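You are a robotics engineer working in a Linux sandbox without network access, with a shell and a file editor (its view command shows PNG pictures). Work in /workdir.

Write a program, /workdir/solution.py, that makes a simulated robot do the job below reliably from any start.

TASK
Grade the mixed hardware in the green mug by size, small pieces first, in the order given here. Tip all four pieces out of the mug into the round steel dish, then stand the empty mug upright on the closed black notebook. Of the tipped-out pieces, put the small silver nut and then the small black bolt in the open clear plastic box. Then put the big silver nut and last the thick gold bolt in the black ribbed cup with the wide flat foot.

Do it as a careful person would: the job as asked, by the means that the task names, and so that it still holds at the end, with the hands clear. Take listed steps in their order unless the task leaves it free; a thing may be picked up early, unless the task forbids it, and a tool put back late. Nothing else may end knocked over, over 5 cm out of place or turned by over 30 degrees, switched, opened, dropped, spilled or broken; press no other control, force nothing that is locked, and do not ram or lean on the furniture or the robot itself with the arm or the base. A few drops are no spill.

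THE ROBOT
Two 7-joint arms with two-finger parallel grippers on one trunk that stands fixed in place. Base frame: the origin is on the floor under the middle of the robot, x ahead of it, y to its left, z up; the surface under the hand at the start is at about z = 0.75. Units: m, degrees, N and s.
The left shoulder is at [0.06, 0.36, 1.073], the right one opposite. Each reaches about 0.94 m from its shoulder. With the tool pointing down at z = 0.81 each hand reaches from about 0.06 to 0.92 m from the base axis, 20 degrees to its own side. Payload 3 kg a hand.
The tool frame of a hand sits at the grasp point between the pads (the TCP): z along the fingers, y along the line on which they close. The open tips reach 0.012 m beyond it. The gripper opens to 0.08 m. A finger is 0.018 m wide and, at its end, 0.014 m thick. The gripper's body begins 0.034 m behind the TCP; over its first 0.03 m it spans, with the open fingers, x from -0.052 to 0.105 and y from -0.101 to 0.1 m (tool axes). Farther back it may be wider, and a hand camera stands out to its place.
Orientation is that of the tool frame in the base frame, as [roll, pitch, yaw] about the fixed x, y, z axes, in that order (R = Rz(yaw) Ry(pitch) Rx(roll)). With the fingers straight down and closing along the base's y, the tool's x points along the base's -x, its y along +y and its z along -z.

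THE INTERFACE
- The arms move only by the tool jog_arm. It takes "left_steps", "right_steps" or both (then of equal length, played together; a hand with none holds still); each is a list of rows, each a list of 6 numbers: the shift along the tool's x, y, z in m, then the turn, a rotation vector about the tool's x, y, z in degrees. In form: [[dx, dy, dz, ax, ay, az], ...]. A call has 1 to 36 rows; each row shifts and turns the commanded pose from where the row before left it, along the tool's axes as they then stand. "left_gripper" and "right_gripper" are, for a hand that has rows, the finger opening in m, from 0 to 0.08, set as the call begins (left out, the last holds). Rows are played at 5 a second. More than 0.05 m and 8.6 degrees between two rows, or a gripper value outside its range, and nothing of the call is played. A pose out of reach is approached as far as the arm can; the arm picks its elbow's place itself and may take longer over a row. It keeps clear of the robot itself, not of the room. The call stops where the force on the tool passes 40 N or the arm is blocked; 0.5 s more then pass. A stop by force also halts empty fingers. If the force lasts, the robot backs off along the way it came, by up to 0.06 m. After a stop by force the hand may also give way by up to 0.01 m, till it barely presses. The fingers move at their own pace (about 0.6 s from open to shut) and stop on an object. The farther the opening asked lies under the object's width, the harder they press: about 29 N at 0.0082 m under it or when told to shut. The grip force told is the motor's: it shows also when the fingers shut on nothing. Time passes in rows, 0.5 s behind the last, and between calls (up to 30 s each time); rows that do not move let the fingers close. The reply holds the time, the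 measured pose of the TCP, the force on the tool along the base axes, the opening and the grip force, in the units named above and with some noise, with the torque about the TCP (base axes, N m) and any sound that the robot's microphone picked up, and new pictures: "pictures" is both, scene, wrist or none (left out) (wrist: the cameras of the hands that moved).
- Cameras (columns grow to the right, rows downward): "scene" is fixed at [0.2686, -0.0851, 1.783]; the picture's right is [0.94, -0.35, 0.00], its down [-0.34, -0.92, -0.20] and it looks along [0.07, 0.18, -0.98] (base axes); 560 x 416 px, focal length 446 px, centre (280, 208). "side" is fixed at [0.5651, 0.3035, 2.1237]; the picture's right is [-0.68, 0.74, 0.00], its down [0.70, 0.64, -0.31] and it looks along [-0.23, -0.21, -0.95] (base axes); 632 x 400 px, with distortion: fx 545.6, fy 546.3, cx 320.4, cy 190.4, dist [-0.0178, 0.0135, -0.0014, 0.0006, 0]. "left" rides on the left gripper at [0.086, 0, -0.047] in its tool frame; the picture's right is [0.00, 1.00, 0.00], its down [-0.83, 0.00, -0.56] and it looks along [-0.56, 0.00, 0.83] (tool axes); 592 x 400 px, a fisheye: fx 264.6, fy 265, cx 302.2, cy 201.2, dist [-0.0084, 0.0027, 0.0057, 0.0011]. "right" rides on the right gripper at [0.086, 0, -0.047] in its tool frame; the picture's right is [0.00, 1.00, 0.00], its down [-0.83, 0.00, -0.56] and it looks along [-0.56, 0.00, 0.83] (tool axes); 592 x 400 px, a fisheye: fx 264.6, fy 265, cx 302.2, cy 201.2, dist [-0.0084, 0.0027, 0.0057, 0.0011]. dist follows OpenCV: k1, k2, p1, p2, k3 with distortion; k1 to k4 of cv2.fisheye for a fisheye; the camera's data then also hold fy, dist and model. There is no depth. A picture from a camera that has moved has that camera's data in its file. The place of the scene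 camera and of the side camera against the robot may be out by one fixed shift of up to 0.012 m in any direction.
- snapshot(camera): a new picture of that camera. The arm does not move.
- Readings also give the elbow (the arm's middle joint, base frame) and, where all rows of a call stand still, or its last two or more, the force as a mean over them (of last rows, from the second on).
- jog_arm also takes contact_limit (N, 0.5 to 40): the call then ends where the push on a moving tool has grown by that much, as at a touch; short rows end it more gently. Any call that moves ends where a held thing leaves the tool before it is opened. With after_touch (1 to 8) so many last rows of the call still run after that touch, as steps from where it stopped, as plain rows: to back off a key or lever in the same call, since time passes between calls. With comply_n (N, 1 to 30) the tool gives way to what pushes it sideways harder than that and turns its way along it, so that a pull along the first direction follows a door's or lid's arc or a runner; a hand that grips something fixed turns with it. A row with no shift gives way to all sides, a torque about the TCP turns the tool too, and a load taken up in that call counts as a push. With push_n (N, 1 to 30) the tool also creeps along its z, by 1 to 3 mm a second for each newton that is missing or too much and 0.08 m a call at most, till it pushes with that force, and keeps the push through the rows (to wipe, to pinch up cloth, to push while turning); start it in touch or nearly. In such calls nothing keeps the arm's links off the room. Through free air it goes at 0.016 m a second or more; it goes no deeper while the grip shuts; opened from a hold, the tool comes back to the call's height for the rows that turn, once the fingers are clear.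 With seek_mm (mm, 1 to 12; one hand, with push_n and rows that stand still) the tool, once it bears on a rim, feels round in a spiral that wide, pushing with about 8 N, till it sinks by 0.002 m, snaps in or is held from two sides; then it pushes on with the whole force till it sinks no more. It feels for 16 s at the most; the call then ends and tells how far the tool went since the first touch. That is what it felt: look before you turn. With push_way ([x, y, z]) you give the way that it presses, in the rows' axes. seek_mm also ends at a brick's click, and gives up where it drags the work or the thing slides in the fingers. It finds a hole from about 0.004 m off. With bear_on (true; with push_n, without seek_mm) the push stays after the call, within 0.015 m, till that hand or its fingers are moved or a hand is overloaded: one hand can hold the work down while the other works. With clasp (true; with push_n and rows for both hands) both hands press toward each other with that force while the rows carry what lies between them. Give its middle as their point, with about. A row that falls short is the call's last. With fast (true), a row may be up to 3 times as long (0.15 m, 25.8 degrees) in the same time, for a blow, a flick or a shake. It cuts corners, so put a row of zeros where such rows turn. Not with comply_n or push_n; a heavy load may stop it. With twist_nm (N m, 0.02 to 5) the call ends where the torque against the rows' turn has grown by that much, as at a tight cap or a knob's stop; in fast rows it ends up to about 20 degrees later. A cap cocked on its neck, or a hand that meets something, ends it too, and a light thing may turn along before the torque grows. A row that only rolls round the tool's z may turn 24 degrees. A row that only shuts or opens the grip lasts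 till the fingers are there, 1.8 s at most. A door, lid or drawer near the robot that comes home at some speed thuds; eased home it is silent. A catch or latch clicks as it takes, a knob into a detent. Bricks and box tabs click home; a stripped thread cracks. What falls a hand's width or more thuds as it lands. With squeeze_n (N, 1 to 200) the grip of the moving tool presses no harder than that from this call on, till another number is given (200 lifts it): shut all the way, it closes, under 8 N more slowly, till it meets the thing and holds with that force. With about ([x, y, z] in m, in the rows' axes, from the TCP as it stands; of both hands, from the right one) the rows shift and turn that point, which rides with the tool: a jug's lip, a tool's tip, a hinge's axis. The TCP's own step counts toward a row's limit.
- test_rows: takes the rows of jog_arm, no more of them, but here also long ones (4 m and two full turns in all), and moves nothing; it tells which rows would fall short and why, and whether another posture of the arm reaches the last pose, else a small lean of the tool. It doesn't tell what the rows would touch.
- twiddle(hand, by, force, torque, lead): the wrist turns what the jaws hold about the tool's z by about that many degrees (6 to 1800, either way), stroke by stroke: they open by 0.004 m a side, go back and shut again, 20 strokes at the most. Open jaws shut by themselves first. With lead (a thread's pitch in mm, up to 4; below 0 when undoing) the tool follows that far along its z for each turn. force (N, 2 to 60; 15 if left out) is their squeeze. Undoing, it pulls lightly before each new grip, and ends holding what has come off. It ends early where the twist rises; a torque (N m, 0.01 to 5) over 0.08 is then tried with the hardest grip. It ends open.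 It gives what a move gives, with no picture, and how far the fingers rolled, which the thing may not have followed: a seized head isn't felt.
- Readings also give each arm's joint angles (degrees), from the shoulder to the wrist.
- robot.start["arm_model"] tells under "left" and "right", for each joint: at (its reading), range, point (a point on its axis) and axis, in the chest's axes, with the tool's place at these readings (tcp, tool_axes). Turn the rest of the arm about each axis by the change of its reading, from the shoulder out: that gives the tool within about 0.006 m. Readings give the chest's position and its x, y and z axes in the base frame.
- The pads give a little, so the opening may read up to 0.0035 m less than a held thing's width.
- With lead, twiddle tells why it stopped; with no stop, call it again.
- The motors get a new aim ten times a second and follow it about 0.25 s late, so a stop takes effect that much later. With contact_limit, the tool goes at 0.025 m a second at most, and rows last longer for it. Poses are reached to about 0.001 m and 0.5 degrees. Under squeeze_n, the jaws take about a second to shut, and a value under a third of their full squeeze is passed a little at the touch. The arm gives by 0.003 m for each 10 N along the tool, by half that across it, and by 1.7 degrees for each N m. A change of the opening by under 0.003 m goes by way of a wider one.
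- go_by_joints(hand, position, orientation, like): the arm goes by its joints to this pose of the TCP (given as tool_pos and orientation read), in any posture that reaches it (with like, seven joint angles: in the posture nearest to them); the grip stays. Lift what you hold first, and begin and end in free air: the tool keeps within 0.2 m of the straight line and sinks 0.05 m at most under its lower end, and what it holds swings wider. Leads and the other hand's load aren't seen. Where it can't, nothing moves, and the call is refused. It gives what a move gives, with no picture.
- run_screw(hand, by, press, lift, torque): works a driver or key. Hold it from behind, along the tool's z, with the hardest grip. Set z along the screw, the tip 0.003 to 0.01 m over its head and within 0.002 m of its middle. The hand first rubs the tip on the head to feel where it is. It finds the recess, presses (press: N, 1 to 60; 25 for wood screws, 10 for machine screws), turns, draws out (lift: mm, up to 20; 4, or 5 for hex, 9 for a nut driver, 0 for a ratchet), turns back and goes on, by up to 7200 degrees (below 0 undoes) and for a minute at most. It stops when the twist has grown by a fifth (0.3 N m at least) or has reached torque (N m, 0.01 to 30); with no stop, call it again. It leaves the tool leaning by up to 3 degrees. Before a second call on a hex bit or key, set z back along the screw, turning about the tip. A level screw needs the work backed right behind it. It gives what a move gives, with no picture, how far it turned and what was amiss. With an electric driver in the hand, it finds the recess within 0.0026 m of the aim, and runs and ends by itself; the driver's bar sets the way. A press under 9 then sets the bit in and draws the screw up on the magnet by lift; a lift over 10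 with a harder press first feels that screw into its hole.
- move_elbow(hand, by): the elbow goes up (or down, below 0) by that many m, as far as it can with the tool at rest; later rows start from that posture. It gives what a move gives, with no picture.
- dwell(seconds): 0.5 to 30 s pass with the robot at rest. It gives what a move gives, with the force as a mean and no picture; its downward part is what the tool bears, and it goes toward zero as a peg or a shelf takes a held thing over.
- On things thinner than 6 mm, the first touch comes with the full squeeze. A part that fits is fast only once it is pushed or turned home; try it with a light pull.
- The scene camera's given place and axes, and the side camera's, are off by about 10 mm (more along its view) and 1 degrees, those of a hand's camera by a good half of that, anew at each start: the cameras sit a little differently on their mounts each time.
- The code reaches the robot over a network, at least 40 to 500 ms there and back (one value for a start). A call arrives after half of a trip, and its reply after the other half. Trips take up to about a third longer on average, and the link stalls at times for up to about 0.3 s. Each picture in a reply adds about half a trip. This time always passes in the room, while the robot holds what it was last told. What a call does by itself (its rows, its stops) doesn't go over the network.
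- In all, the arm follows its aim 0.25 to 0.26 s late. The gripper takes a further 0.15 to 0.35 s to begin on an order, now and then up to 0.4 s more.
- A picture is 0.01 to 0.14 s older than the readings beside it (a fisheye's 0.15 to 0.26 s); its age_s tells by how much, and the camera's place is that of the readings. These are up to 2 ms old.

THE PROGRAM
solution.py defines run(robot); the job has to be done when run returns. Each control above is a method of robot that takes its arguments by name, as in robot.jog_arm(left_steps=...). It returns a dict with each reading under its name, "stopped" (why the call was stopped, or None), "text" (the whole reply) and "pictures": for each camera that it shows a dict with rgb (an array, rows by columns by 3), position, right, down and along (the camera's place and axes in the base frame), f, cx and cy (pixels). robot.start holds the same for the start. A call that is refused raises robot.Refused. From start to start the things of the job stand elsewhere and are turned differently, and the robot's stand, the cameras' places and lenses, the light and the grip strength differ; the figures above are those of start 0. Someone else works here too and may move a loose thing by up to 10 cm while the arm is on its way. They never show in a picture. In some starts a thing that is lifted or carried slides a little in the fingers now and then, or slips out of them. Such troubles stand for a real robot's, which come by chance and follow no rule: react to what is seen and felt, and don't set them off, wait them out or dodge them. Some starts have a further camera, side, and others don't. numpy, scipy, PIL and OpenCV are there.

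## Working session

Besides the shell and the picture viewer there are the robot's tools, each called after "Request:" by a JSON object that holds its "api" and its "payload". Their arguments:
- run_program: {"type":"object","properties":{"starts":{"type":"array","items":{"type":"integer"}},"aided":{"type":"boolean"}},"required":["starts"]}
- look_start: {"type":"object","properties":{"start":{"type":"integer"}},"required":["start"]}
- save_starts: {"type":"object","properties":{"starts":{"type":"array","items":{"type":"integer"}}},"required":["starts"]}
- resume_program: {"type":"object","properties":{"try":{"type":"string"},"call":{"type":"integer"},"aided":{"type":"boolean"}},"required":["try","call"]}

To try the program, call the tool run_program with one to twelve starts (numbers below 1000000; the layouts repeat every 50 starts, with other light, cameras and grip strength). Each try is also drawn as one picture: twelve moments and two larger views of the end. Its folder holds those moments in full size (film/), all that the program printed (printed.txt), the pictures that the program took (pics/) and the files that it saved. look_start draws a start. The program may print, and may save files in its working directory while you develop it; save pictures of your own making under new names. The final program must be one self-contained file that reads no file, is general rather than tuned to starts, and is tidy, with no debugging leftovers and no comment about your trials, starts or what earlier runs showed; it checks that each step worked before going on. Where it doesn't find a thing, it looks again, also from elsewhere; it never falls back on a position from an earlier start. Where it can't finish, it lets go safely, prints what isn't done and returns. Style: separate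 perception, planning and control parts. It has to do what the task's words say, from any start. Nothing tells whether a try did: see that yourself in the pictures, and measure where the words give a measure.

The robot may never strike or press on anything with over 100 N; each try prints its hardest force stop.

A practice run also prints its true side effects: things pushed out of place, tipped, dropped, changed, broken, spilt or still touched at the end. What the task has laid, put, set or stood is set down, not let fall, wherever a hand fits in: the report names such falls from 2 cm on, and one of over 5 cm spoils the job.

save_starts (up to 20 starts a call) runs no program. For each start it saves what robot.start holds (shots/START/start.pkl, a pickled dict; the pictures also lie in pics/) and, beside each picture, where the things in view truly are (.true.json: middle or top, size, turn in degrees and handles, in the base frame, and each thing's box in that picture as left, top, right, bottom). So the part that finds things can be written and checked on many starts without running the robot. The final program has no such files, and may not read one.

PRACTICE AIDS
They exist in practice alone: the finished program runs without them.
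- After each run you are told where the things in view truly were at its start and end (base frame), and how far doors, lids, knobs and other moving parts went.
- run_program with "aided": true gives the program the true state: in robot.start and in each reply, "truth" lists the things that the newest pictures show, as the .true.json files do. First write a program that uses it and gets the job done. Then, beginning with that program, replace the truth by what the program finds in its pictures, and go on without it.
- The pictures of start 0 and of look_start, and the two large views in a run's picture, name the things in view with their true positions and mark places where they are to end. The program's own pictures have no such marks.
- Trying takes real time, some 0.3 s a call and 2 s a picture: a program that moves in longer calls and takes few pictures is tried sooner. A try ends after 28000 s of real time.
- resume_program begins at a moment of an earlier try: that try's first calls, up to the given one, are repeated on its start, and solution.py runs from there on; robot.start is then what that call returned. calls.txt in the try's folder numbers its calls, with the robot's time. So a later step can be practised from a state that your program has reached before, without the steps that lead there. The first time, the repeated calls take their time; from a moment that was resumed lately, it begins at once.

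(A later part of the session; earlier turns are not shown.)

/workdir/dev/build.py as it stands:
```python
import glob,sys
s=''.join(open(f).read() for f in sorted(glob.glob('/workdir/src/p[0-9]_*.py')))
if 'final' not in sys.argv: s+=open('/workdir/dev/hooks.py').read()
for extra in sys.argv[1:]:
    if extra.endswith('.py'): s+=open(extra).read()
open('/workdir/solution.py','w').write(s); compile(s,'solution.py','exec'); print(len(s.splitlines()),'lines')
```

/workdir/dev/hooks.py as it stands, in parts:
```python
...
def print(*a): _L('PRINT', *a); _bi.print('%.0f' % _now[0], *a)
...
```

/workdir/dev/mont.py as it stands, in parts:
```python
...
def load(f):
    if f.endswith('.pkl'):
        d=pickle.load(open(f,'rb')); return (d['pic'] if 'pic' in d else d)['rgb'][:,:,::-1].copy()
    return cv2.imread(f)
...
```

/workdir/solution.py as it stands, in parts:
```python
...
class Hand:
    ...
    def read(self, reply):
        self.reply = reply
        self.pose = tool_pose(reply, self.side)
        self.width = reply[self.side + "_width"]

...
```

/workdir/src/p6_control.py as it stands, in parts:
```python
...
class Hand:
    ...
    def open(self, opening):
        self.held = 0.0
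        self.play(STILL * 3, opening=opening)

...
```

```bash
cd /workdir && ls runs/025_start156 && cat > dev/t30.py <<'E'
import pickle,glob,numpy as np
n=0
for f in sorted(glob.glob('runs/0[12][0-9]_start*/saved.pkl')):
    run=f.split('/')[1]
    try: S=pickle.load(open(f,'rb'))
    except Exception as e: continue
    last={}; n+=1
    for s in S:
        if s[0]!='pic': continue
        q=s[2]
        for t in q.get('truth') or []:
            nm=t['name']
            if 'bolt' in nm and 'short' in nm or 'millimetre nut' in nm: continue
            c=np.array(t['centre'])
            if nm in last:
                d=np.linalg.norm((c-last[nm][0])[:2])
                if d>0.015 and not (nm=='mug' and (q['right_width']<0.04 or last[nm][2]<0.04)):
                    print(run,nm,'call',last[nm][1],'->',s[1],'d %.3f'%d,np.round(last[nm][0],3),np.round(c,3),'L',np.round(q['left_tool_pos'],2),'R',np.round(q['right_tool_pos'],2), 't',q['time_s'])
            last[nm]=(c,s[1],q['right_width'])
print(n,'runs')
E
OMP_NUM_THREADS=1 python3 dev/t30.py
```

```text
calls.txt
film
film.png
log.txt
pics
printed.txt
saved.pkl
solution.py
011_start7 six-millimetre washer call 140 -> 140 d 0.023 [0.877 0.122 0.751] [0.889 0.142 0.751] L [ 0.72 -0.    0.85] R [ 0.4 -0.5  1.1] t 578.0
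011_start7 long six-millimetre bolt call 121 -> 140 d 0.352 [0.645 0.463 0.754] [0.868 0.191 0.754] L [ 0.72 -0.    0.85] R [ 0.4 -0.5  1.1] t 578.0
011_start7 six-millimetre washer call 140 -> 141 d 0.023 [0.889 0.142 0.751] [0.877 0.122 0.751] L [0.69 0.03 0.8 ] R [ 0.4 -0.5  1.1] t 581.0
011_start7 six-millimetre washer call 141 -> 141 d 0.023 [0.877 0.122 0.751] [0.889 0.142 0.751] L [0.69 0.03 0.8 ] R [ 0.4 -0.5  1.1] t 581.0
011_start7 six-millimetre washer call 141 -> 148 d 0.023 [0.889 0.142 0.751] [0.877 0.122 0.751] L [0.73 0.05 0.81] R [ 0.4 -0.5  1.1] t 592.7
011_start7 six-millimetre washer call 148 -> 148 d 0.023 [0.877 0.122 0.751] [0.889 0.142 0.751] L [0.73 0.05 0.81] R [ 0.4 -0.5  1.1] t 592.7
011_start7 six-millimetre washer call 148 -> 149 d 0.023 [0.889 0.142 0.751] [0.877 0.122 0.751] L [ 0.7  -0.02  0.84] R [ 0.4 -0.5  1.1] t 597.2
011_start7 six-millimetre washer call 149 -> 149 d 0.023 [0.877 0.122 0.751] [0.889 0.142 0.751] L [ 0.7  -0.02  0.84] R [ 0.4 -0.5  1.1] t 597.2
011_start7 six-millimetre washer call 149 -> 150 d 0.023 [0.889 0.142 0.751] [0.877 0.122 0.751] L [0.64 0.02 0.84] R [ 0.4 -0.5  1.1] t 601.6
011_start7 six-millimetre washer call 150 -> 150 d 0.023 [0.877 0.122 0.751] [0.889 0.142 0.751] L [0.64 0.02 0.84] R [ 0.4 -0.5  1.1] t 601.6
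011_start7 six-millimetre washer call 150 -> 164 d 0.023 [0.889 0.142 0.751] [0.877 0.122 0.751] L [ 0.72 -0.01  0.85] R [ 0.4 -0.5  1.1] t 650.0
011_start7 six-millimetre washer call 164 -> 164 d 0.023 [0.877 0.122 0.751] [0.889 0.142 0.751] L [ 0.72 -0.01  0.85] R [ 0.4 -0.5  1.1] t 650.0
011_start7 six-millimetre washer call 164 -> 165 d 0.023 [0.889 0.142 0.751] [0.877 0.122 0.751] L [0.68 0.03 0.8 ] R [ 0.4 -0.5  1.1] t 653.3
011_start7 six-millimetre washer call 165 -> 165 d 0.023 [0.877 0.122 0.751] [0.889 0.142 0.751] L [0.68 0.03 0.8 ] R [ 0.4 -0.5  1.1] t 653.3
011_start7 six-millimetre washer call 165 -> 172 d 0.023 [0.889 0.142 0.751] [0.877 0.122 0.751] L [0.74 0.05 0.81] R [ 0.4 -0.5  1.1] t 664.5
011_start7 six-millimetre washer call 172 -> 172 d 0.023 [0.877 0.122 0.751] [0.889 0.142 0.751] L [0.74 0.05 0.81] R [ 0.4 -0.5  1.1] t 664.5
011_start7 six-millimetre washer call 172 -> 173 d 0.023 [0.889 0.142 0.751] [0.877 0.122 0.751] L [ 0.7  -0.02  0.84] R [ 0.4 -0.5  1.1] t 668.9
011_start7 six-millimetre washer call 173 -> 173 d 0.023 [0.877 0.122 0.751] [0.889 0.142 0.751] L [ 0.7  -0.02  0.84] R [ 0.4 -0.5  1.1] t 668.9
011_start7 six-millimetre washer call 173 -> 174 d 0.023 [0.889 0.142 0.751] [0.877 0.122 0.751] L [0.64 0.02 0.84] R [ 0.4 -0.5  1.1] t 673.3
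011_start7 six-millimetre washer call 174 -> 174 d 0.023 [0.877 0.122 0.751] [0.889 0.142 0.751] L [0.64 0.02 0.84] R [ 0.4 -0.5  1.1] t 673.3
012_start6 six-millimetre washer call 172 -> 172 d 0.023 [0.877 0.122 0.751] [0.889 0.142 0.751] L [0.76 0.04 0.85] R [ 0.4 -0.5  1.1] t 664.0
012_start6 long six-millimetre bolt call 160 -> 172 d 0.351 [0.646 0.462 0.754] [0.868 0.19  0.754] L [0.76 0.04 0.85] R [ 0.4 -0.5  1.1] t 664.0
012_start6 six-millimetre washer call 172 -> 173 d 0.023 [0.889 0.142 0.751] [0.877 0.122 0.751] L [0.73 0.06 0.81] R [ 0.4 -0.5  1.1] t 666.9
012_start6 six-millimetre washer call 173 -> 173 d 0.023 [0.877 0.122 0.751] [0.889 0.142 0.751] L [0.73 0.06 0.81] R [ 0.4 -0.5  1.1] t 666.9
012_start6 six-millimetre washer call 173 -> 177 d 0.023 [0.889 0.142 0.751] [0.877 0.122 0.751] L [0.8  0.07 0.81] R [ 0.4 -0.5  1.1] t 675.7
012_start6 six-millimetre washer call 177 -> 177 d 0.023 [0.877 0.122 0.751] [0.889 0.142 0.751] L [0.8  0.07 0.81] R [ 0.4 -0.5  1.1] t 675.7
012_start6 six-millimetre washer call 177 -> 178 d 0.023 [0.889 0.142 0.751] [0.877 0.122 0.751] L [0.76 0.01 0.81] R [ 0.4 -0.5  1.1] t 679.8
012_start6 six-millimetre washer call 178 -> 178 d 0.023 [0.877 0.122 0.751] [0.889 0.142 0.751] L [0.76 0.01 0.81] R [ 0.4 -0.5  1.1] t 679.8
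012_start6 six-millimetre washer call 178 -> 179 d 0.023 [0.889 0.142 0.751] [0.877 0.122 0.751] L [0.69 0.04 0.81] R [ 0.4 -0.5  1.1] t 684.2
012_start6 six-millimetre washer call 190 -> 190 d 0.023 [0.877 0.122 0.751] [0.889 0.142 0.751] L [0.76 0.04 0.85] R [ 0.4 -0.5  1.1] t 723.3
012_start6 six-millimetre washer call 190 -> 191 d 0.023 [0.889 0.142 0.751] [0.877 0.122 0.751] L [0.73 0.06 0.8 ] R [ 0.4 -0.5  1.1] t 726.4
012_start6 six-millimetre washer call 191 -> 191 d 0.023 [0.877 0.122 0.751] [0.889 0.142 0.751] L [0.73 0.06 0.8 ] R [ 0.4 -0.5  1.1] t 726.4
012_start6 six-millimetre washer call 191 -> 195 d 0.023 [0.889 0.142 0.751] [0.877 0.122 0.751] L [0.8  0.05 0.81] R [ 0.4 -0.5  1.1] t 734.6
012_start6 six-millimetre washer call 195 -> 195 d 0.023 [0.877 0.122 0.751] [0.889 0.142 0.751] L [0.8  0.05 0.81] R [ 0.4 -0.5  1.1] t 734.6
012_start6 six-millimetre washer call 195 -> 196 d 0.023 [0.889 0.142 0.751] [0.877 0.122 0.751] L [0.74 0.01 0.81] R [ 0.4 -0.5  1.1] t 738.9
012_start6 six-millimetre washer call 196 -> 196 d 0.023 [0.877 0.122 0.751] [0.889 0.142 0.751] L [0.74 0.01 0.81] R [ 0.4 -0.5  1.1] t 738.9
012_start6 six-millimetre washer call 196 -> 197 d 0.023 [0.889 0.142 0.751] [0.877 0.122 0.751] L [0.68 0.05 0.81] R [ 0.4 -0.5  1.1] t 743.2
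014_start1 long six-millimetre bolt call 85 -> 96 d 0.351 [0.646 0.462 0.754] [0.868 0.19  0.754] L [0.77 0.21 0.85] R [ 0.4 -0.5  1.1] t 372.0
014_start1 six-millimetre washer call 96 -> 96 d 0.023 [0.889 0.142 0.751] [0.877 0.122 0.751] L [0.77 0.21 0.85] R [ 0.4 -0.5  1.1] t 372.0
014_start1 six-millimetre washer call 96 -> 97 d 0.023 [0.877 0.122 0.751] [0.889 0.142 0.751] L [0.75 0.22 0.8 ] R [ 0.4 -0.5  1.1] t 374.9
014_start1 six-millimetre washer call 97 -> 97 d 0.023 [0.889 0.142 0.751] [0.877 0.122 0.751] L [0.75 0.22 0.8 ] R [ 0.4 -0.5  1.1] t 374.9
014_start1 six-millimetre washer call 97 -> 101 d 0.023 [0.877 0.122 0.751] [0.889 0.142 0.751] L [0.78 0.25 0.81] R [ 0.4 -0.5  1.1] t 384.0
014_start1 six-millimetre washer call 101 -> 101 d 0.023 [0.889 0.142 0.751] [0.877 0.122 0.751] L [0.78 0.25 0.81] R [ 0.4 -0.5  1.1] t 384.0
014_start1 six-millimetre washer call 102 -> 102 d 0.023 [0.877 0.122 0.751] [0.889 0.142 0.751] L [0.79 0.19 0.81] R [ 0.4 -0.5  1.1] t 388.1
014_start1 six-millimetre washer call 102 -> 103 d 0.023 [0.889 0.142 0.751] [0.877 0.122 0.751] L [0.72 0.17 0.81] R [ 0.4 -0.5  1.1] t 392.3
014_start1 six-millimetre washer call 103 -> 103 d 0.023 [0.877 0.122 0.751] [0.889 0.142 0.751] L [0.72 0.17 0.81] R [ 0.4 -0.5  1.1] t 392.3
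014_start1 six-millimetre washer call 114 -> 114 d 0.023 [0.889 0.142 0.751] [0.877 0.122 0.751] L [0.77 0.2  0.85] R [ 0.4 -0.5  1.1] t 431.7
014_start1 six-millimetre washer call 114 -> 115 d 0.023 [0.877 0.122 0.751] [0.889 0.142 0.751] L [0.75 0.22 0.8 ] R [ 0.4 -0.5  1.1] t 435.3
014_start1 six-millimetre washer call 115 -> 115 d 0.023 [0.889 0.142 0.751] [0.877 0.122 0.751] L [0.75 0.22 0.8 ] R [ 0.4 -0.5  1.1] t 435.3
014_start1 six-millimetre washer call 115 -> 119 d 0.023 [0.877 0.122 0.751] [0.889 0.142 0.751] L [0.79 0.24 0.81] R [ 0.4 -0.5  1.1] t 443.8
014_start1 six-millimetre washer call 119 -> 119 d 0.023 [0.889 0.142 0.751] [0.877 0.122 0.751] L [0.79 0.24 0.81] R [ 0.4 -0.5  1.1] t 443.8
014_start1 six-millimetre washer call 120 -> 120 d 0.023 [0.877 0.122 0.751] [0.889 0.142 0.751] L [0.77 0.18 0.81] R [ 0.4 -0.5  1.1] t 447.9
014_start1 six-millimetre washer call 120 -> 121 d 0.023 [0.889 0.142 0.751] [0.877 0.122 0.751] L [0.71 0.18 0.81] R [ 0.4 -0.5  1.1] t 452.1
014_start1 six-millimetre washer call 121 -> 121 d 0.023 [0.877 0.122 0.751] [0.889 0.142 0.751] L [0.71 0.18 0.81] R [ 0.4 -0.5  1.1] t 452.1
014_start10 long six-millimetre bolt call 73 -> 79 d 0.351 [0.646 0.412 0.754] [0.868 0.14  0.754] L [0.58 0.01 0.81] R [ 0.4 -0.5  1.1] t 316.0
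014_start2 long six-millimetre bolt call 58 -> 100 d 0.352 [0.645 0.513 0.754] [0.868 0.241 0.754] L [0.57 0.18 0.84] R [ 0.4 -0.5  1.1] t 379.6
014_start2 six-millimetre washer call 100 -> 100 d 0.023 [0.877 0.172 0.751] [0.889 0.192 0.751] L [0.57 0.18 0.84] R [ 0.4 -0.5  1.1] t 379.6
014_start2 long six-millimetre bolt call 100 -> 100 d 0.352 [0.868 0.241 0.754] [0.645 0.513 0.754] L [0.57 0.18 0.84] R [ 0.4 -0.5  1.1] t 379.6
014_start2 long six-millimetre bolt call 100 -> 101 d 0.352 [0.645 0.513 0.754] [0.868 0.241 0.754] L [0.55 0.19 0.81] R [ 0.4 -0.5  1.1] t 382.6
014_start2 six-millimetre washer call 100 -> 101 d 0.023 [0.889 0.192 0.751] [0.877 0.172 0.751] L [0.55 0.19 0.81] R [ 0.4 -0.5  1.1] t 382.6
014_start2 long six-millimetre bolt call 101 -> 101 d 0.352 [0.868 0.241 0.754] [0.645 0.513 0.754] L [0.55 0.19 0.81] R [ 0.4 -0.5  1.1] t 382.6
014_start2 long six-millimetre bolt call 101 -> 105 d 0.352 [0.645 0.513 0.754] [0.868 0.241 0.754] L [0.59 0.22 0.81] R [ 0.4 -0.5  1.1] t 392.7
014_start2 long six-millimetre bolt call 105 -> 105 d 0.352 [0.868 0.241 0.754] [0.645 0.513 0.754] L [0.59 0.22 0.81] R [ 0.4 -0.5  1.1] t 392.7
014_start2 long six-millimetre bolt call 105 -> 106 d 0.352 [0.645 0.513 0.754] [0.868 0.241 0.754] L [0.59 0.16 0.81] R [ 0.4 -0.5  1.1] t 397.0
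014_start2 six-millimetre washer call 106 -> 106 d 0.023 [0.877 0.172 0.751] [0.889 0.192 0.751] L [0.59 0.16 0.81] R [ 0.4 -0.5  1.1] t 397.0
014_start2 six-millimetre washer call 106 -> 107 d 0.023 [0.889 0.192 0.751] [0.877 0.172 0.751] L [0.52 0.15 0.81] R [ 0.4 -0.5  1.1] t 401.2
014_start2 six-millimetre washer call 107 -> 107 d 0.023 [0.877 0.172 0.751] [0.889 0.192 0.751] L [0.52 0.15 0.81] R [ 0.4 -0.5  1.1] t 401.2
014_start2 six-millimetre washer call 107 -> 118 d 0.023 [0.889 0.192 0.751] [0.877 0.172 0.751] L [0.57 0.18 0.84] R [ 0.4 -0.5  1.1] t 439.9
014_start2 six-millimetre washer call 118 -> 118 d 0.023 [0.877 0.172 0.751] [0.889 0.192 0.751] L [0.57 0.18 0.84] R [ 0.4 -0.5  1.1] t 439.9
014_start2 long six-millimetre bolt call 118 -> 118 d 0.352 [0.868 0.241 0.754] [0.645 0.513 0.754] L [0.57 0.18 0.84] R [ 0.4 -0.5  1.1] t 439.9
014_start2 long six-millimetre bolt call 118 -> 119 d 0.352 [0.645 0.513 0.754] [0.868 0.241 0.754] L [0.55 0.19 0.8 ] R [ 0.4 -0.5  1.1] t 442.8
014_start2 six-millimetre washer call 118 -> 119 d 0.023 [0.889 0.192 0.751] [0.877 0.172 0.751] L [0.55 0.19 0.8 ] R [ 0.4 -0.5  1.1] t 442.8
014_start2 long six-millimetre bolt call 119 -> 119 d 0.352 [0.868 0.241 0.754] [0.645 0.513 0.754] L [0.55 0.19 0.8 ] R [ 0.4 -0.5  1.1] t 442.8
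014_start2 long six-millimetre bolt call 119 -> 123 d 0.352 [0.645 0.513 0.754] [0.868 0.241 0.754] L [0.6  0.21 0.81] R [ 0.4 -0.5  1.1] t 451.4
014_start2 six-millimetre washer call 123 -> 123 d 0.023 [0.877 0.172 0.751] [0.889 0.192 0.751] L [0.6  0.21 0.81] R [ 0.4 -0.5  1.1] t 451.4
014_start2 long six-millimetre bolt call 123 -> 123 d 0.352 [0.868 0.241 0.754] [0.645 0.513 0.754] L [0.6  0.21 0.81] R [ 0.4 -0.5  1.1] t 451.4
014_start2 six-millimetre washer call 123 -> 124 d 0.023 [0.889 0.192 0.751] [0.877 0.172 0.751] L [0.58 0.15 0.81] R [ 0.4 -0.5  1.1] t 455.7
014_start2 long six-millimetre bolt call 123 -> 124 d 0.352 [0.645 0.513 0.754] [0.868 0.241 0.754] L [0.58 0.15 0.81] R [ 0.4 -0.5  1.1] t 455.7
014_start2 six-millimetre washer call 124 -> 124 d 0.023 [0.877 0.172 0.751] [0.889 0.192 0.751] L [0.58 0.15 0.81] R [ 0.4 -0.5  1.1] t 455.7
014_start2 six-millimetre washer call 124 -> 125 d 0.023 [0.889 0.192 0.751] [0.877 0.172 0.751] L [0.51 0.16 0.81] R [ 0.4 -0.5  1.1] t 459.9
014_start2 long six-millimetre bolt call 125 -> 125 d 0.352 [0.868 0.241 0.754] [0.645 0.513 0.754] L [0.51 0.16 0.81] R [ 0.4 -0.5  1.1] t 459.9
014_start3 long six-millimetre bolt call 105 -> 125 d 0.352 [0.645 0.413 0.754] [0.868 0.141 0.754] L [0.61 0.06 0.85] R [ 0.4 -0.5  1.1] t 448.1
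014_start3 six-millimetre washer call 125 -> 125 d 0.023 [0.877 0.072 0.751] [0.889 0.092 0.751] L [0.61 0.06 0.85] R [ 0.4 -0.5  1.1] t 448.1
014_start3 six-millimetre washer call 125 -> 126 d 0.023 [0.889 0.092 0.751] [0.877 0.072 0.751] L [0.59 0.08 0.81] R [ 0.4 -0.5  1.1] t 451.2
014_start3 six-millimetre washer call 126 -> 126 d 0.023 [0.877 0.072 0.751] [0.889 0.092 0.751] L [0.59 0.08 0.81] R [ 0.4 -0.5  1.1] t 451.2
014_start3 long six-millimetre bolt call 126 -> 126 d 0.352 [0.868 0.141 0.754] [0.645 0.413 0.754] L [0.59 0.08 0.81] R [ 0.4 -0.5  1.1] t 451.2
014_start3 long six-millimetre bolt call 126 -> 130 d 0.352 [0.645 0.413 0.754] [0.868 0.141 0.754] L [0.64 0.08 0.81] R [ 0.4 -0.5  1.1] t 458.9
014_start3 six-millimetre washer call 126 -> 130 d 0.023 [0.889 0.092 0.751] [0.877 0.072 0.751] L [0.64 0.08 0.81] R [ 0.4 -0.5  1.1] t 458.9
014_start3 six-millimetre washer call 130 -> 130 d 0.023 [0.877 0.072 0.751] [0.889 0.092 0.751] L [0.64 0.08 0.81] R [ 0.4 -0.5  1.1] t 458.9
014_start3 six-millimetre washer call 130 -> 131 d 0.023 [0.889 0.092 0.751] [0.877 0.072 0.751] L [0.61 0.03 0.81] R [ 0.4 -0.5  1.1] t 463.1
014_start3 six-millimetre washer call 131 -> 131 d 0.023 [0.877 0.072 0.751] [0.889 0.092 0.751] L [0.61 0.03 0.81] R [ 0.4 -0.5  1.1] t 463.1
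014_start3 six-millimetre washer call 131 -> 132 d 0.023 [0.889 0.092 0.751] [0.877 0.072 0.751] L [0.55 0.05 0.81] R [ 0.4 -0.5  1.1] t 467.2
014_start3 six-millimetre washer call 132 -> 132 d 0.023 [0.877 0.072 0.751] [0.889 0.092 0.751] L [0.55 0.05 0.81] R [ 0.4 -0.5  1.1] t 467.2
014_start3 long six-millimetre bolt call 132 -> 132 d 0.352 [0.868 0.141 0.754] [0.645 0.413 0.754] L [0.55 0.05 0.81] R [ 0.4 -0.5  1.1] t 467.2
014_start3 six-millimetre washer call 132 -> 143 d 0.023 [0.889 0.092 0.751] [0.877 0.072 0.751] L [0.61 0.06 0.85] R [ 0.4 -0.5  1.1] t 502.5
014_start3 long six-millimetre bolt call 138 -> 143 d 0.352 [0.645 0.413 0.754] [0.868 0.141 0.754] L [0.61 0.06 0.85] R [ 0.4 -0.5  1.1] t 502.5
014_start3 six-millimetre washer call 143 -> 143 d 0.023 [0.877 0.072 0.751] [0.889 0.092 0.751] L [0.61 0.06 0.85] R [ 0.4 -0.5  1.1] t 502.5
014_start3 six-millimetre washer call 143 -> 144 d 0.023 [0.889 0.092 0.751] [0.877 0.072 0.751] L [0.59 0.08 0.8 ] R [ 0.4 -0.5  1.1] t 505.2
014_start3 six-millimetre washer call 144 -> 144 d 0.023 [0.877 0.072 0.751] [0.889 0.092 0.751] L [0.59 0.08 0.8 ] R [ 0.4 -0.5  1.1] t 505.2
014_start3 long six-millimetre bolt call 144 -> 144 d 0.352 [0.868 0.141 0.754] [0.645 0.413 0.754] L [0.59 0.08 0.8 ] R [ 0.4 -0.5  1.1] t 505.2
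014_start3 six-millimetre washer call 144 -> 148 d 0.023 [0.889 0.092 0.751] [0.877 0.072 0.751] L [0.64 0.07 0.81] R [ 0.4 -0.5  1.1] t 513.4
014_start3 long six-millimetre bolt call 144 -> 148 d 0.352 [0.645 0.413 0.754] [0.868 0.141 0.754] L [0.64 0.07 0.81] R [ 0.4 -0.5  1.1] t 513.4
014_start3 six-millimetre washer call 148 -> 148 d 0.023 [0.877 0.072 0.751] [0.889 0.092 0.751] L [0.64 0.07 0.81] R [ 0.4 -0.5  1.1] t 513.4
014_start3 six-millimetre washer call 148 -> 149 d 0.023 [0.889 0.092 0.751] [0.877 0.072 0.751] L [0.59 0.03 0.81] R [ 0.4 -0.5  1.1] t 517.7
< truncated lines 113-1621 >
025_start156 six-millimetre washer call 116 -> 116 d 0.023 [0.877 0.122 0.751] [0.889 0.142 0.751] L [0.7  0.05 0.81] R [ 0.4 -0.5  1.1] t 435.9
025_start156 six-millimetre washer call 116 -> 127 d 0.023 [0.889 0.142 0.751] [0.877 0.122 0.751] L [0.76 0.04 0.85] R [ 0.4 -0.5  1.1] t 473.2
025_start156 six-millimetre washer call 127 -> 127 d 0.023 [0.877 0.122 0.751] [0.889 0.142 0.751] L [0.76 0.04 0.85] R [ 0.4 -0.5  1.1] t 473.2
025_start156 six-millimetre washer call 127 -> 128 d 0.023 [0.889 0.142 0.751] [0.877 0.122 0.751] L [0.73 0.07 0.81] R [ 0.4 -0.5  1.1] t 476.9
025_start156 six-millimetre washer call 128 -> 128 d 0.023 [0.877 0.122 0.751] [0.889 0.142 0.751] L [0.73 0.07 0.81] R [ 0.4 -0.5  1.1] t 476.9
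025_start156 six-millimetre washer call 128 -> 132 d 0.023 [0.889 0.142 0.751] [0.877 0.122 0.751] L [0.77 0.08 0.81] R [ 0.4 -0.5  1.1] t 485.4
025_start156 six-millimetre washer call 132 -> 132 d 0.023 [0.877 0.122 0.751] [0.889 0.142 0.751] L [0.77 0.08 0.81] R [ 0.4 -0.5  1.1] t 485.4
025_start156 six-millimetre washer call 132 -> 133 d 0.023 [0.889 0.142 0.751] [0.877 0.122 0.751] L [0.76 0.03 0.81] R [ 0.4 -0.5  1.1] t 489.4
025_start156 six-millimetre washer call 133 -> 133 d 0.023 [0.877 0.122 0.751] [0.889 0.142 0.751] L [0.76 0.03 0.81] R [ 0.4 -0.5  1.1] t 489.4
025_start156 six-millimetre washer call 133 -> 134 d 0.023 [0.889 0.142 0.751] [0.877 0.122 0.751] L [0.71 0.04 0.81] R [ 0.4 -0.5  1.1] t 493.6
025_start156 six-millimetre washer call 134 -> 134 d 0.023 [0.877 0.122 0.751] [0.889 0.142 0.751] L [0.71 0.04 0.81] R [ 0.4 -0.5  1.1] t 493.6
025_start162 long six-millimetre bolt call 5 -> 6 d 0.352 [0.645 0.413 0.754] [0.868 0.141 0.754] L [0.69 0.16 0.97] R [ 0.69 -0.21  0.97] t 16.8
025_start162 six-millimetre washer call 6 -> 6 d 0.023 [0.877 0.072 0.751] [0.889 0.092 0.751] L [0.69 0.16 0.97] R [ 0.69 -0.21  0.97] t 16.8
025_start162 long six-millimetre bolt call 6 -> 9 d 0.352 [0.868 0.141 0.754] [0.645 0.413 0.754] L [0.4 0.5 1.1] R [ 0.38 -0.26  0.87] t 59.5
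025_start162 six-millimetre washer call 6 -> 103 d 0.023 [0.889 0.092 0.751] [0.877 0.072 0.751] L [0.49 0.05 0.81] R [ 0.4 -0.5  1.1] t 385.0
025_start162 long six-millimetre bolt call 59 -> 107 d 0.352 [0.645 0.413 0.754] [0.868 0.141 0.754] L [0.53 0.04 0.81] R [ 0.4 -0.5  1.1] t 393.4
025_start162 six-millimetre washer call 107 -> 107 d 0.023 [0.877 0.072 0.751] [0.889 0.092 0.751] L [0.53 0.04 0.81] R [ 0.4 -0.5  1.1] t 393.4
025_start162 six-millimetre washer call 107 -> 121 d 0.023 [0.889 0.092 0.751] [0.877 0.072 0.751] L [0.49 0.05 0.8 ] R [ 0.4 -0.5  1.1] t 442.6
025_start162 six-millimetre washer call 125 -> 125 d 0.023 [0.877 0.072 0.751] [0.889 0.092 0.751] L [0.53 0.06 0.81] R [ 0.4 -0.5  1.1] t 451.8
025_start162 long six-millimetre bolt call 125 -> 125 d 0.352 [0.868 0.141 0.754] [0.645 0.413 0.754] L [0.53 0.06 0.81] R [ 0.4 -0.5  1.1] t 451.8
025_start162 six-millimetre washer call 125 -> 126 d 0.023 [0.889 0.092 0.751] [0.877 0.072 0.751] L [0.51 0.02 0.81] R [ 0.4 -0.5  1.1] t 455.9
025_start170 six-millimetre washer call 131 -> 131 d 0.023 [0.877 0.172 0.751] [0.889 0.192 0.751] L [0.66 0.07 0.85] R [ 0.4 -0.5  1.1] t 487.2
025_start170 long six-millimetre bolt call 120 -> 131 d 0.351 [0.646 0.512 0.754] [0.868 0.24  0.754] L [0.66 0.07 0.85] R [ 0.4 -0.5  1.1] t 487.2
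025_start170 six-millimetre washer call 131 -> 132 d 0.023 [0.889 0.192 0.751] [0.877 0.172 0.751] L [0.64 0.1  0.81] R [ 0.4 -0.5  1.1] t 497.5
025_start170 six-millimetre washer call 132 -> 132 d 0.023 [0.877 0.172 0.751] [0.889 0.192 0.751] L [0.64 0.1  0.81] R [ 0.4 -0.5  1.1] t 497.5
025_start170 six-millimetre washer call 132 -> 136 d 0.023 [0.889 0.192 0.751] [0.877 0.172 0.751] L [0.68 0.11 0.81] R [ 0.4 -0.5  1.1] t 505.2
025_start170 six-millimetre washer call 136 -> 136 d 0.023 [0.877 0.172 0.751] [0.889 0.192 0.751] L [0.68 0.11 0.81] R [ 0.4 -0.5  1.1] t 505.2
025_start170 six-millimetre washer call 136 -> 137 d 0.023 [0.889 0.192 0.751] [0.877 0.172 0.751] L [0.67 0.06 0.83] R [ 0.4 -0.5  1.1] t 509.3
025_start170 six-millimetre washer call 137 -> 137 d 0.023 [0.877 0.172 0.751] [0.889 0.192 0.751] L [0.67 0.06 0.83] R [ 0.4 -0.5  1.1] t 509.3
025_start170 six-millimetre washer call 137 -> 138 d 0.023 [0.889 0.192 0.751] [0.877 0.172 0.751] L [0.62 0.07 0.81] R [ 0.4 -0.5  1.1] t 513.4
025_start170 six-millimetre washer call 138 -> 138 d 0.023 [0.877 0.172 0.751] [0.889 0.192 0.751] L [0.62 0.07 0.81] R [ 0.4 -0.5  1.1] t 513.4
025_start170 six-millimetre washer call 138 -> 149 d 0.023 [0.889 0.192 0.751] [0.877 0.172 0.751] L [0.66 0.07 0.85] R [ 0.4 -0.5  1.1] t 548.1
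025_start170 six-millimetre washer call 149 -> 149 d 0.023 [0.877 0.172 0.751] [0.889 0.192 0.751] L [0.66 0.07 0.85] R [ 0.4 -0.5  1.1] t 548.1
025_start170 six-millimetre washer call 149 -> 150 d 0.023 [0.889 0.192 0.751] [0.877 0.172 0.751] L [0.64 0.09 0.81] R [ 0.4 -0.5  1.1] t 552.5
025_start170 six-millimetre washer call 150 -> 150 d 0.023 [0.877 0.172 0.751] [0.889 0.192 0.751] L [0.64 0.09 0.81] R [ 0.4 -0.5  1.1] t 552.5
025_start170 six-millimetre washer call 150 -> 154 d 0.023 [0.889 0.192 0.751] [0.877 0.172 0.751] L [0.68 0.1  0.81] R [ 0.4 -0.5  1.1] t 560.0
025_start170 six-millimetre washer call 154 -> 154 d 0.023 [0.877 0.172 0.751] [0.889 0.192 0.751] L [0.68 0.1  0.81] R [ 0.4 -0.5  1.1] t 560.0
025_start170 six-millimetre washer call 154 -> 155 d 0.023 [0.889 0.192 0.751] [0.877 0.172 0.751] L [0.66 0.06 0.83] R [ 0.4 -0.5  1.1] t 564.1
025_start170 six-millimetre washer call 155 -> 155 d 0.023 [0.877 0.172 0.751] [0.889 0.192 0.751] L [0.66 0.06 0.83] R [ 0.4 -0.5  1.1] t 564.1
025_start170 six-millimetre washer call 155 -> 156 d 0.023 [0.889 0.192 0.751] [0.877 0.172 0.751] L [0.61 0.07 0.83] R [ 0.4 -0.5  1.1] t 568.1
025_start170 six-millimetre washer call 156 -> 156 d 0.023 [0.877 0.172 0.751] [0.889 0.192 0.751] L [0.61 0.07 0.83] R [ 0.4 -0.5  1.1] t 568.1
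025_start173 long six-millimetre bolt call 5 -> 6 d 0.352 [0.645 0.463 0.754] [0.868 0.191 0.754] L [0.69 0.16 0.96] R [ 0.69 -0.21  0.97] t 19.2
025_start173 long six-millimetre bolt call 6 -> 9 d 0.352 [0.868 0.191 0.754] [0.645 0.463 0.754] L [0.4 0.5 1.1] R [ 0.38 -0.21  0.87] t 62.6
025_start173 long six-millimetre bolt call 69 -> 81 d 0.352 [0.645 0.463 0.754] [0.868 0.191 0.754] L [0.55 0.07 0.85] R [ 0.4 -0.5  1.1] t 341.4
025_start173 six-millimetre washer call 81 -> 81 d 0.023 [0.877 0.122 0.751] [0.889 0.142 0.751] L [0.55 0.07 0.85] R [ 0.4 -0.5  1.1] t 341.4
025_start173 six-millimetre washer call 81 -> 82 d 0.023 [0.889 0.142 0.751] [0.877 0.122 0.751] L [0.54 0.1  0.81] R [ 0.4 -0.5  1.1] t 350.2
025_start173 six-millimetre washer call 82 -> 82 d 0.023 [0.877 0.122 0.751] [0.889 0.142 0.751] L [0.54 0.1  0.81] R [ 0.4 -0.5  1.1] t 350.2
025_start173 six-millimetre washer call 82 -> 86 d 0.023 [0.889 0.142 0.751] [0.877 0.122 0.751] L [0.57 0.1  0.81] R [ 0.4 -0.5  1.1] t 357.9
025_start173 six-millimetre washer call 86 -> 86 d 0.023 [0.877 0.122 0.751] [0.889 0.142 0.751] L [0.57 0.1  0.81] R [ 0.4 -0.5  1.1] t 357.9
025_start173 six-millimetre washer call 86 -> 87 d 0.023 [0.889 0.142 0.751] [0.877 0.122 0.751] L [0.54 0.06 0.81] R [ 0.4 -0.5  1.1] t 362.3
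025_start173 six-millimetre washer call 99 -> 99 d 0.023 [0.877 0.122 0.751] [0.889 0.142 0.751] L [0.55 0.07 0.85] R [ 0.4 -0.5  1.1] t 404.6
025_start173 six-millimetre washer call 99 -> 100 d 0.023 [0.889 0.142 0.751] [0.877 0.122 0.751] L [0.54 0.09 0.81] R [ 0.4 -0.5  1.1] t 411.8
025_start173 six-millimetre washer call 100 -> 100 d 0.023 [0.877 0.122 0.751] [0.889 0.142 0.751] L [0.54 0.09 0.81] R [ 0.4 -0.5  1.1] t 411.8
025_start173 six-millimetre washer call 100 -> 104 d 0.023 [0.889 0.142 0.751] [0.877 0.122 0.751] L [0.57 0.09 0.84] R [ 0.4 -0.5  1.1] t 420.6
025_start173 six-millimetre washer call 104 -> 104 d 0.023 [0.877 0.122 0.751] [0.889 0.142 0.751] L [0.57 0.09 0.84] R [ 0.4 -0.5  1.1] t 420.6
025_start173 six-millimetre washer call 104 -> 105 d 0.023 [0.889 0.142 0.751] [0.877 0.122 0.751] L [0.53 0.06 0.81] R [ 0.4 -0.5  1.1] t 425.0
025_start176 long six-millimetre bolt call 3 -> 6 d 0.352 [0.695 0.413 0.754] [0.918 0.141 0.754] L [0.69 0.16 0.97] R [ 0.69 -0.21  0.97] t 16.9
025_start176 long six-millimetre bolt call 6 -> 45 d 0.352 [0.918 0.141 0.754] [0.695 0.413 0.754] L [0.46 0.27 0.88] R [ 0.4 -0.5  1.1] t 198.0
025_start176 long six-millimetre bolt call 70 -> 81 d 0.352 [0.695 0.413 0.754] [0.918 0.141 0.754] L [0.84 0.13 0.85] R [ 0.4 -0.5  1.1] t 328.7
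025_start176 six-millimetre washer call 81 -> 81 d 0.023 [0.927 0.072 0.751] [0.939 0.092 0.751] L [0.84 0.13 0.85] R [ 0.4 -0.5  1.1] t 328.7
025_start176 six-millimetre washer call 81 -> 82 d 0.023 [0.939 0.092 0.751] [0.927 0.072 0.751] L [0.8  0.15 0.81] R [ 0.4 -0.5  1.1] t 333.9
025_start176 six-millimetre washer call 82 -> 82 d 0.023 [0.927 0.072 0.751] [0.939 0.092 0.751] L [0.8  0.15 0.81] R [ 0.4 -0.5  1.1] t 333.9
025_start176 six-millimetre washer call 86 -> 86 d 0.023 [0.939 0.092 0.751] [0.927 0.072 0.751] L [0.86 0.15 0.81] R [ 0.4 -0.5  1.1] t 341.1
025_start176 six-millimetre washer call 87 -> 87 d 0.023 [0.927 0.072 0.751] [0.939 0.092 0.751] L [0.84 0.11 0.81] R [ 0.4 -0.5  1.1] t 344.9
025_start176 six-millimetre washer call 87 -> 88 d 0.023 [0.939 0.092 0.751] [0.927 0.072 0.751] L [0.77 0.12 0.81] R [ 0.4 -0.5  1.1] t 349.0
025_start176 six-millimetre washer call 88 -> 88 d 0.023 [0.927 0.072 0.751] [0.939 0.092 0.751] L [0.77 0.12 0.81] R [ 0.4 -0.5  1.1] t 349.0
025_start176 six-millimetre washer call 88 -> 99 d 0.023 [0.939 0.092 0.751] [0.927 0.072 0.751] L [0.84 0.13 0.84] R [ 0.4 -0.5  1.1] t 388.3
025_start176 six-millimetre washer call 99 -> 99 d 0.023 [0.927 0.072 0.751] [0.939 0.092 0.751] L [0.84 0.13 0.84] R [ 0.4 -0.5  1.1] t 388.3
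025_start176 six-millimetre washer call 99 -> 100 d 0.023 [0.939 0.092 0.751] [0.927 0.072 0.751] L [0.8  0.15 0.8 ] R [ 0.4 -0.5  1.1] t 392.3
025_start176 six-millimetre washer call 100 -> 100 d 0.023 [0.927 0.072 0.751] [0.939 0.092 0.751] L [0.8  0.15 0.8 ] R [ 0.4 -0.5  1.1] t 392.3
025_start176 six-millimetre washer call 104 -> 104 d 0.023 [0.939 0.092 0.751] [0.927 0.072 0.751] L [0.86 0.14 0.81] R [ 0.4 -0.5  1.1] t 399.8
025_start176 six-millimetre washer call 105 -> 105 d 0.023 [0.927 0.072 0.751] [0.939 0.092 0.751] L [0.82 0.11 0.81] R [ 0.4 -0.5  1.1] t 404.1
025_start176 six-millimetre washer call 105 -> 106 d 0.023 [0.939 0.092 0.751] [0.927 0.072 0.751] L [0.77 0.13 0.81] R [ 0.4 -0.5  1.1] t 408.2
025_start176 six-millimetre washer call 106 -> 106 d 0.023 [0.927 0.072 0.751] [0.939 0.092 0.751] L [0.77 0.13 0.81] R [ 0.4 -0.5  1.1] t 408.2
025_start181 long six-millimetre bolt call 5 -> 6 d 0.352 [0.645 0.413 0.754] [0.868 0.141 0.754] L [0.69 0.16 0.97] R [ 0.69 -0.21  0.96] t 16.4
025_start181 six-millimetre washer call 6 -> 6 d 0.023 [0.877 0.072 0.751] [0.889 0.092 0.751] L [0.69 0.16 0.97] R [ 0.69 -0.21  0.96] t 16.4
025_start181 long six-millimetre bolt call 6 -> 9 d 0.352 [0.868 0.141 0.754] [0.645 0.413 0.754] L [0.4 0.5 1.1] R [ 0.38 -0.26  0.87] t 58.6
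025_start181 six-millimetre washer call 6 -> 107 d 0.023 [0.889 0.092 0.751] [0.877 0.072 0.751] L [ 0.68 -0.03  0.85] R [ 0.4 -0.5  1.1] t 401.7
025_start181 six-millimetre washer call 107 -> 107 d 0.023 [0.877 0.072 0.751] [0.889 0.092 0.751] L [ 0.68 -0.03  0.85] R [ 0.4 -0.5  1.1] t 401.7
025_start181 long six-millimetre bolt call 96 -> 107 d 0.352 [0.645 0.413 0.754] [0.868 0.141 0.754] L [ 0.68 -0.03  0.85] R [ 0.4 -0.5  1.1] t 401.7
025_start181 six-millimetre washer call 107 -> 108 d 0.023 [0.889 0.092 0.751] [0.877 0.072 0.751] L [ 0.66 -0.01  0.81] R [ 0.4 -0.5  1.1] t 412.2
025_start181 six-millimetre washer call 108 -> 108 d 0.023 [0.877 0.072 0.751] [0.889 0.092 0.751] L [ 0.66 -0.01  0.81] R [ 0.4 -0.5  1.1] t 412.2
025_start181 six-millimetre washer call 108 -> 112 d 0.023 [0.889 0.092 0.751] [0.877 0.072 0.751] L [ 0.7  -0.02  0.83] R [ 0.4 -0.5  1.1] t 419.4
025_start181 six-millimetre washer call 112 -> 112 d 0.023 [0.877 0.072 0.751] [0.889 0.092 0.751] L [ 0.7  -0.02  0.83] R [ 0.4 -0.5  1.1] t 419.4
025_start181 six-millimetre washer call 112 -> 113 d 0.023 [0.889 0.092 0.751] [0.877 0.072 0.751] L [ 0.66 -0.04  0.83] R [ 0.4 -0.5  1.1] t 423.8
025_start181 six-millimetre washer call 113 -> 113 d 0.023 [0.877 0.072 0.751] [0.889 0.092 0.751] L [ 0.66 -0.04  0.83] R [ 0.4 -0.5  1.1] t 423.8
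025_start181 six-millimetre washer call 113 -> 114 d 0.023 [0.889 0.092 0.751] [0.877 0.072 0.751] L [ 0.63 -0.01  0.84] R [ 0.4 -0.5  1.1] t 428.0
025_start181 six-millimetre washer call 114 -> 114 d 0.023 [0.877 0.072 0.751] [0.889 0.092 0.751] L [ 0.63 -0.01  0.84] R [ 0.4 -0.5  1.1] t 428.0
025_start181 six-millimetre washer call 114 -> 125 d 0.023 [0.889 0.092 0.751] [0.877 0.072 0.751] L [ 0.68 -0.03  0.85] R [ 0.4 -0.5  1.1] t 465.1
025_start181 six-millimetre washer call 125 -> 125 d 0.023 [0.877 0.072 0.751] [0.889 0.092 0.751] L [ 0.68 -0.03  0.85] R [ 0.4 -0.5  1.1] t 465.1
025_start181 six-millimetre washer call 125 -> 126 d 0.023 [0.889 0.092 0.751] [0.877 0.072 0.751] L [ 0.66 -0.02  0.81] R [ 0.4 -0.5  1.1] t 469.9
025_start181 six-millimetre washer call 126 -> 126 d 0.023 [0.877 0.072 0.751] [0.889 0.092 0.751] L [ 0.66 -0.02  0.81] R [ 0.4 -0.5  1.1] t 469.9
025_start181 six-millimetre washer call 126 -> 130 d 0.023 [0.889 0.092 0.751] [0.877 0.072 0.751] L [ 0.64 -0.03  0.83] R [ 0.4 -0.5  1.1] t 477.3
025_start181 six-millimetre washer call 130 -> 130 d 0.023 [0.877 0.072 0.751] [0.889 0.092 0.751] L [ 0.64 -0.03  0.83] R [ 0.4 -0.5  1.1] t 477.3
025_start181 six-millimetre washer call 130 -> 131 d 0.023 [0.889 0.092 0.751] [0.877 0.072 0.751] L [ 0.68 -0.04  0.85] R [ 0.4 -0.5  1.1] t 481.5
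025_start181 six-millimetre washer call 131 -> 131 d 0.023 [0.877 0.072 0.751] [0.889 0.092 0.751] L [ 0.68 -0.04  0.85] R [ 0.4 -0.5  1.1] t 481.5
025_start181 six-millimetre washer call 131 -> 132 d 0.023 [0.889 0.092 0.751] [0.877 0.072 0.751] L [0.7  0.   0.81] R [ 0.4 -0.5  1.1] t 485.7
025_start181 six-millimetre washer call 132 -> 132 d 0.023 [0.877 0.072 0.751] [0.889 0.092 0.751] L [0.7  0.   0.81] R [ 0.4 -0.5  1.1] t 485.7
025_start189 long six-millimetre bolt call 5 -> 6 d 0.352 [0.645 0.463 0.754] [0.868 0.191 0.754] L [0.69 0.16 0.96] R [ 0.69 -0.21  0.97] t 16.1
025_start189 long six-millimetre bolt call 6 -> 9 d 0.352 [0.868 0.191 0.754] [0.645 0.463 0.754] L [0.4 0.5 1.1] R [ 0.38 -0.21  0.87] t 58.2
025_start189 long six-millimetre bolt call 61 -> 101 d 0.352 [0.645 0.463 0.754] [0.868 0.191 0.754] L [0.53 0.08 0.81] R [ 0.4 -0.5  1.1] t 380.9
025_start189 six-millimetre washer call 101 -> 101 d 0.023 [0.877 0.122 0.751] [0.889 0.142 0.751] L [0.53 0.08 0.81] R [ 0.4 -0.5  1.1] t 380.9
025_start189 six-millimetre washer call 101 -> 102 d 0.023 [0.889 0.142 0.751] [0.877 0.122 0.751] L [0.52 0.04 0.81] R [ 0.4 -0.5  1.1] t 384.9
79 runs
```

```bash
cd /workdir && sed -i "s/if 'bolt' in nm and 'short' in nm or 'millimetre nut' in nm: continue/if nm not in ('mug','steel parts dish','notebook','spares box','ribbed end cap'): continue/" dev/t30.py && sed -i "s/d>0.015/d>0.03/" dev/t30.py && OMP_NUM_THREADS=1 python3 dev/t30.py | cut -c1-190 | head -20
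```

```text
021_start32 notebook call 19 -> 20 d 0.079 [ 0.556 -0.179  0.756] [ 0.577 -0.103  0.756] L [0.4 0.5 1.1] R [ 0.57 -0.16  0.83] t 112.0
79 runs
```

```bash
cd /workdir && python3 dev/build.py final && cp solution.py /tmp/final.py && python3 dev/build.py >/dev/null && awk 'length>120{print FILENAME":"FNR": "length}' src/p*.py; python3 - <<'E'
import ast,re,collections
s=open('/tmp/final.py').read(); t=ast.parse(s)
names=collections.Counter(re.findall(r'[A-Za-z_]\w*',s))
for n in ast.walk(t):
    if isinstance(n,(ast.FunctionDef,ast.ClassDef)) and names[n.name]<2: print('unused def',n.name)
    if isinstance(n,ast.Name) and isinstance(n.ctx,ast.Store) and names[n.id]<2: print('unused name',n.id,n.lineno)
    if isinstance(n,ast.Attribute) and isinstance(n.ctx,ast.Store) and names[n.attr]<2: print('unused attr',n.attr,n.lineno)
    if isinstance(n,ast.FunctionDef):
        loads={m.id for m in ast.walk(n) if isinstance(m,ast.Name) and isinstance(m.ctx,ast.Load)}
        for m in ast.walk(n):
            if isinstance(m,ast.Name) and isinstance(m.ctx,ast.Store) and m.id not in loads and m.id!='_': print('unused local',n.name,m.id)
        for a in n.args.args:
            if a.arg not in loads and a.arg!='self': print('unused arg',n.name,a.arg)
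        if not ast.get_docstring(n) and n.end_lineno-n.lineno>8: print('no doc',n.name,n.end_lineno-n.lineno)
E
```

```text
1635 lines
src/p2_mount.py:57: 122
src/p3_things.py:45: 122
src/p3_things.py:58: 124
src/p4_pieces.py:202: 123
src/p5_plan.py:47: 121
src/p5_plan.py:160: 122
src/p5_plan.py:162: 123
src/p5_plan.py:284: 121
src/p7_job.py:170: 125
src/p7_job.py:340: 125
no doc run 19
no doc __init__ 11
no doc __init__ 10
no doc __init__ 37
no doc __init__ 10
no doc pour 12
no doc __init__ 9
no doc pick 17
no doc attempt 10
```

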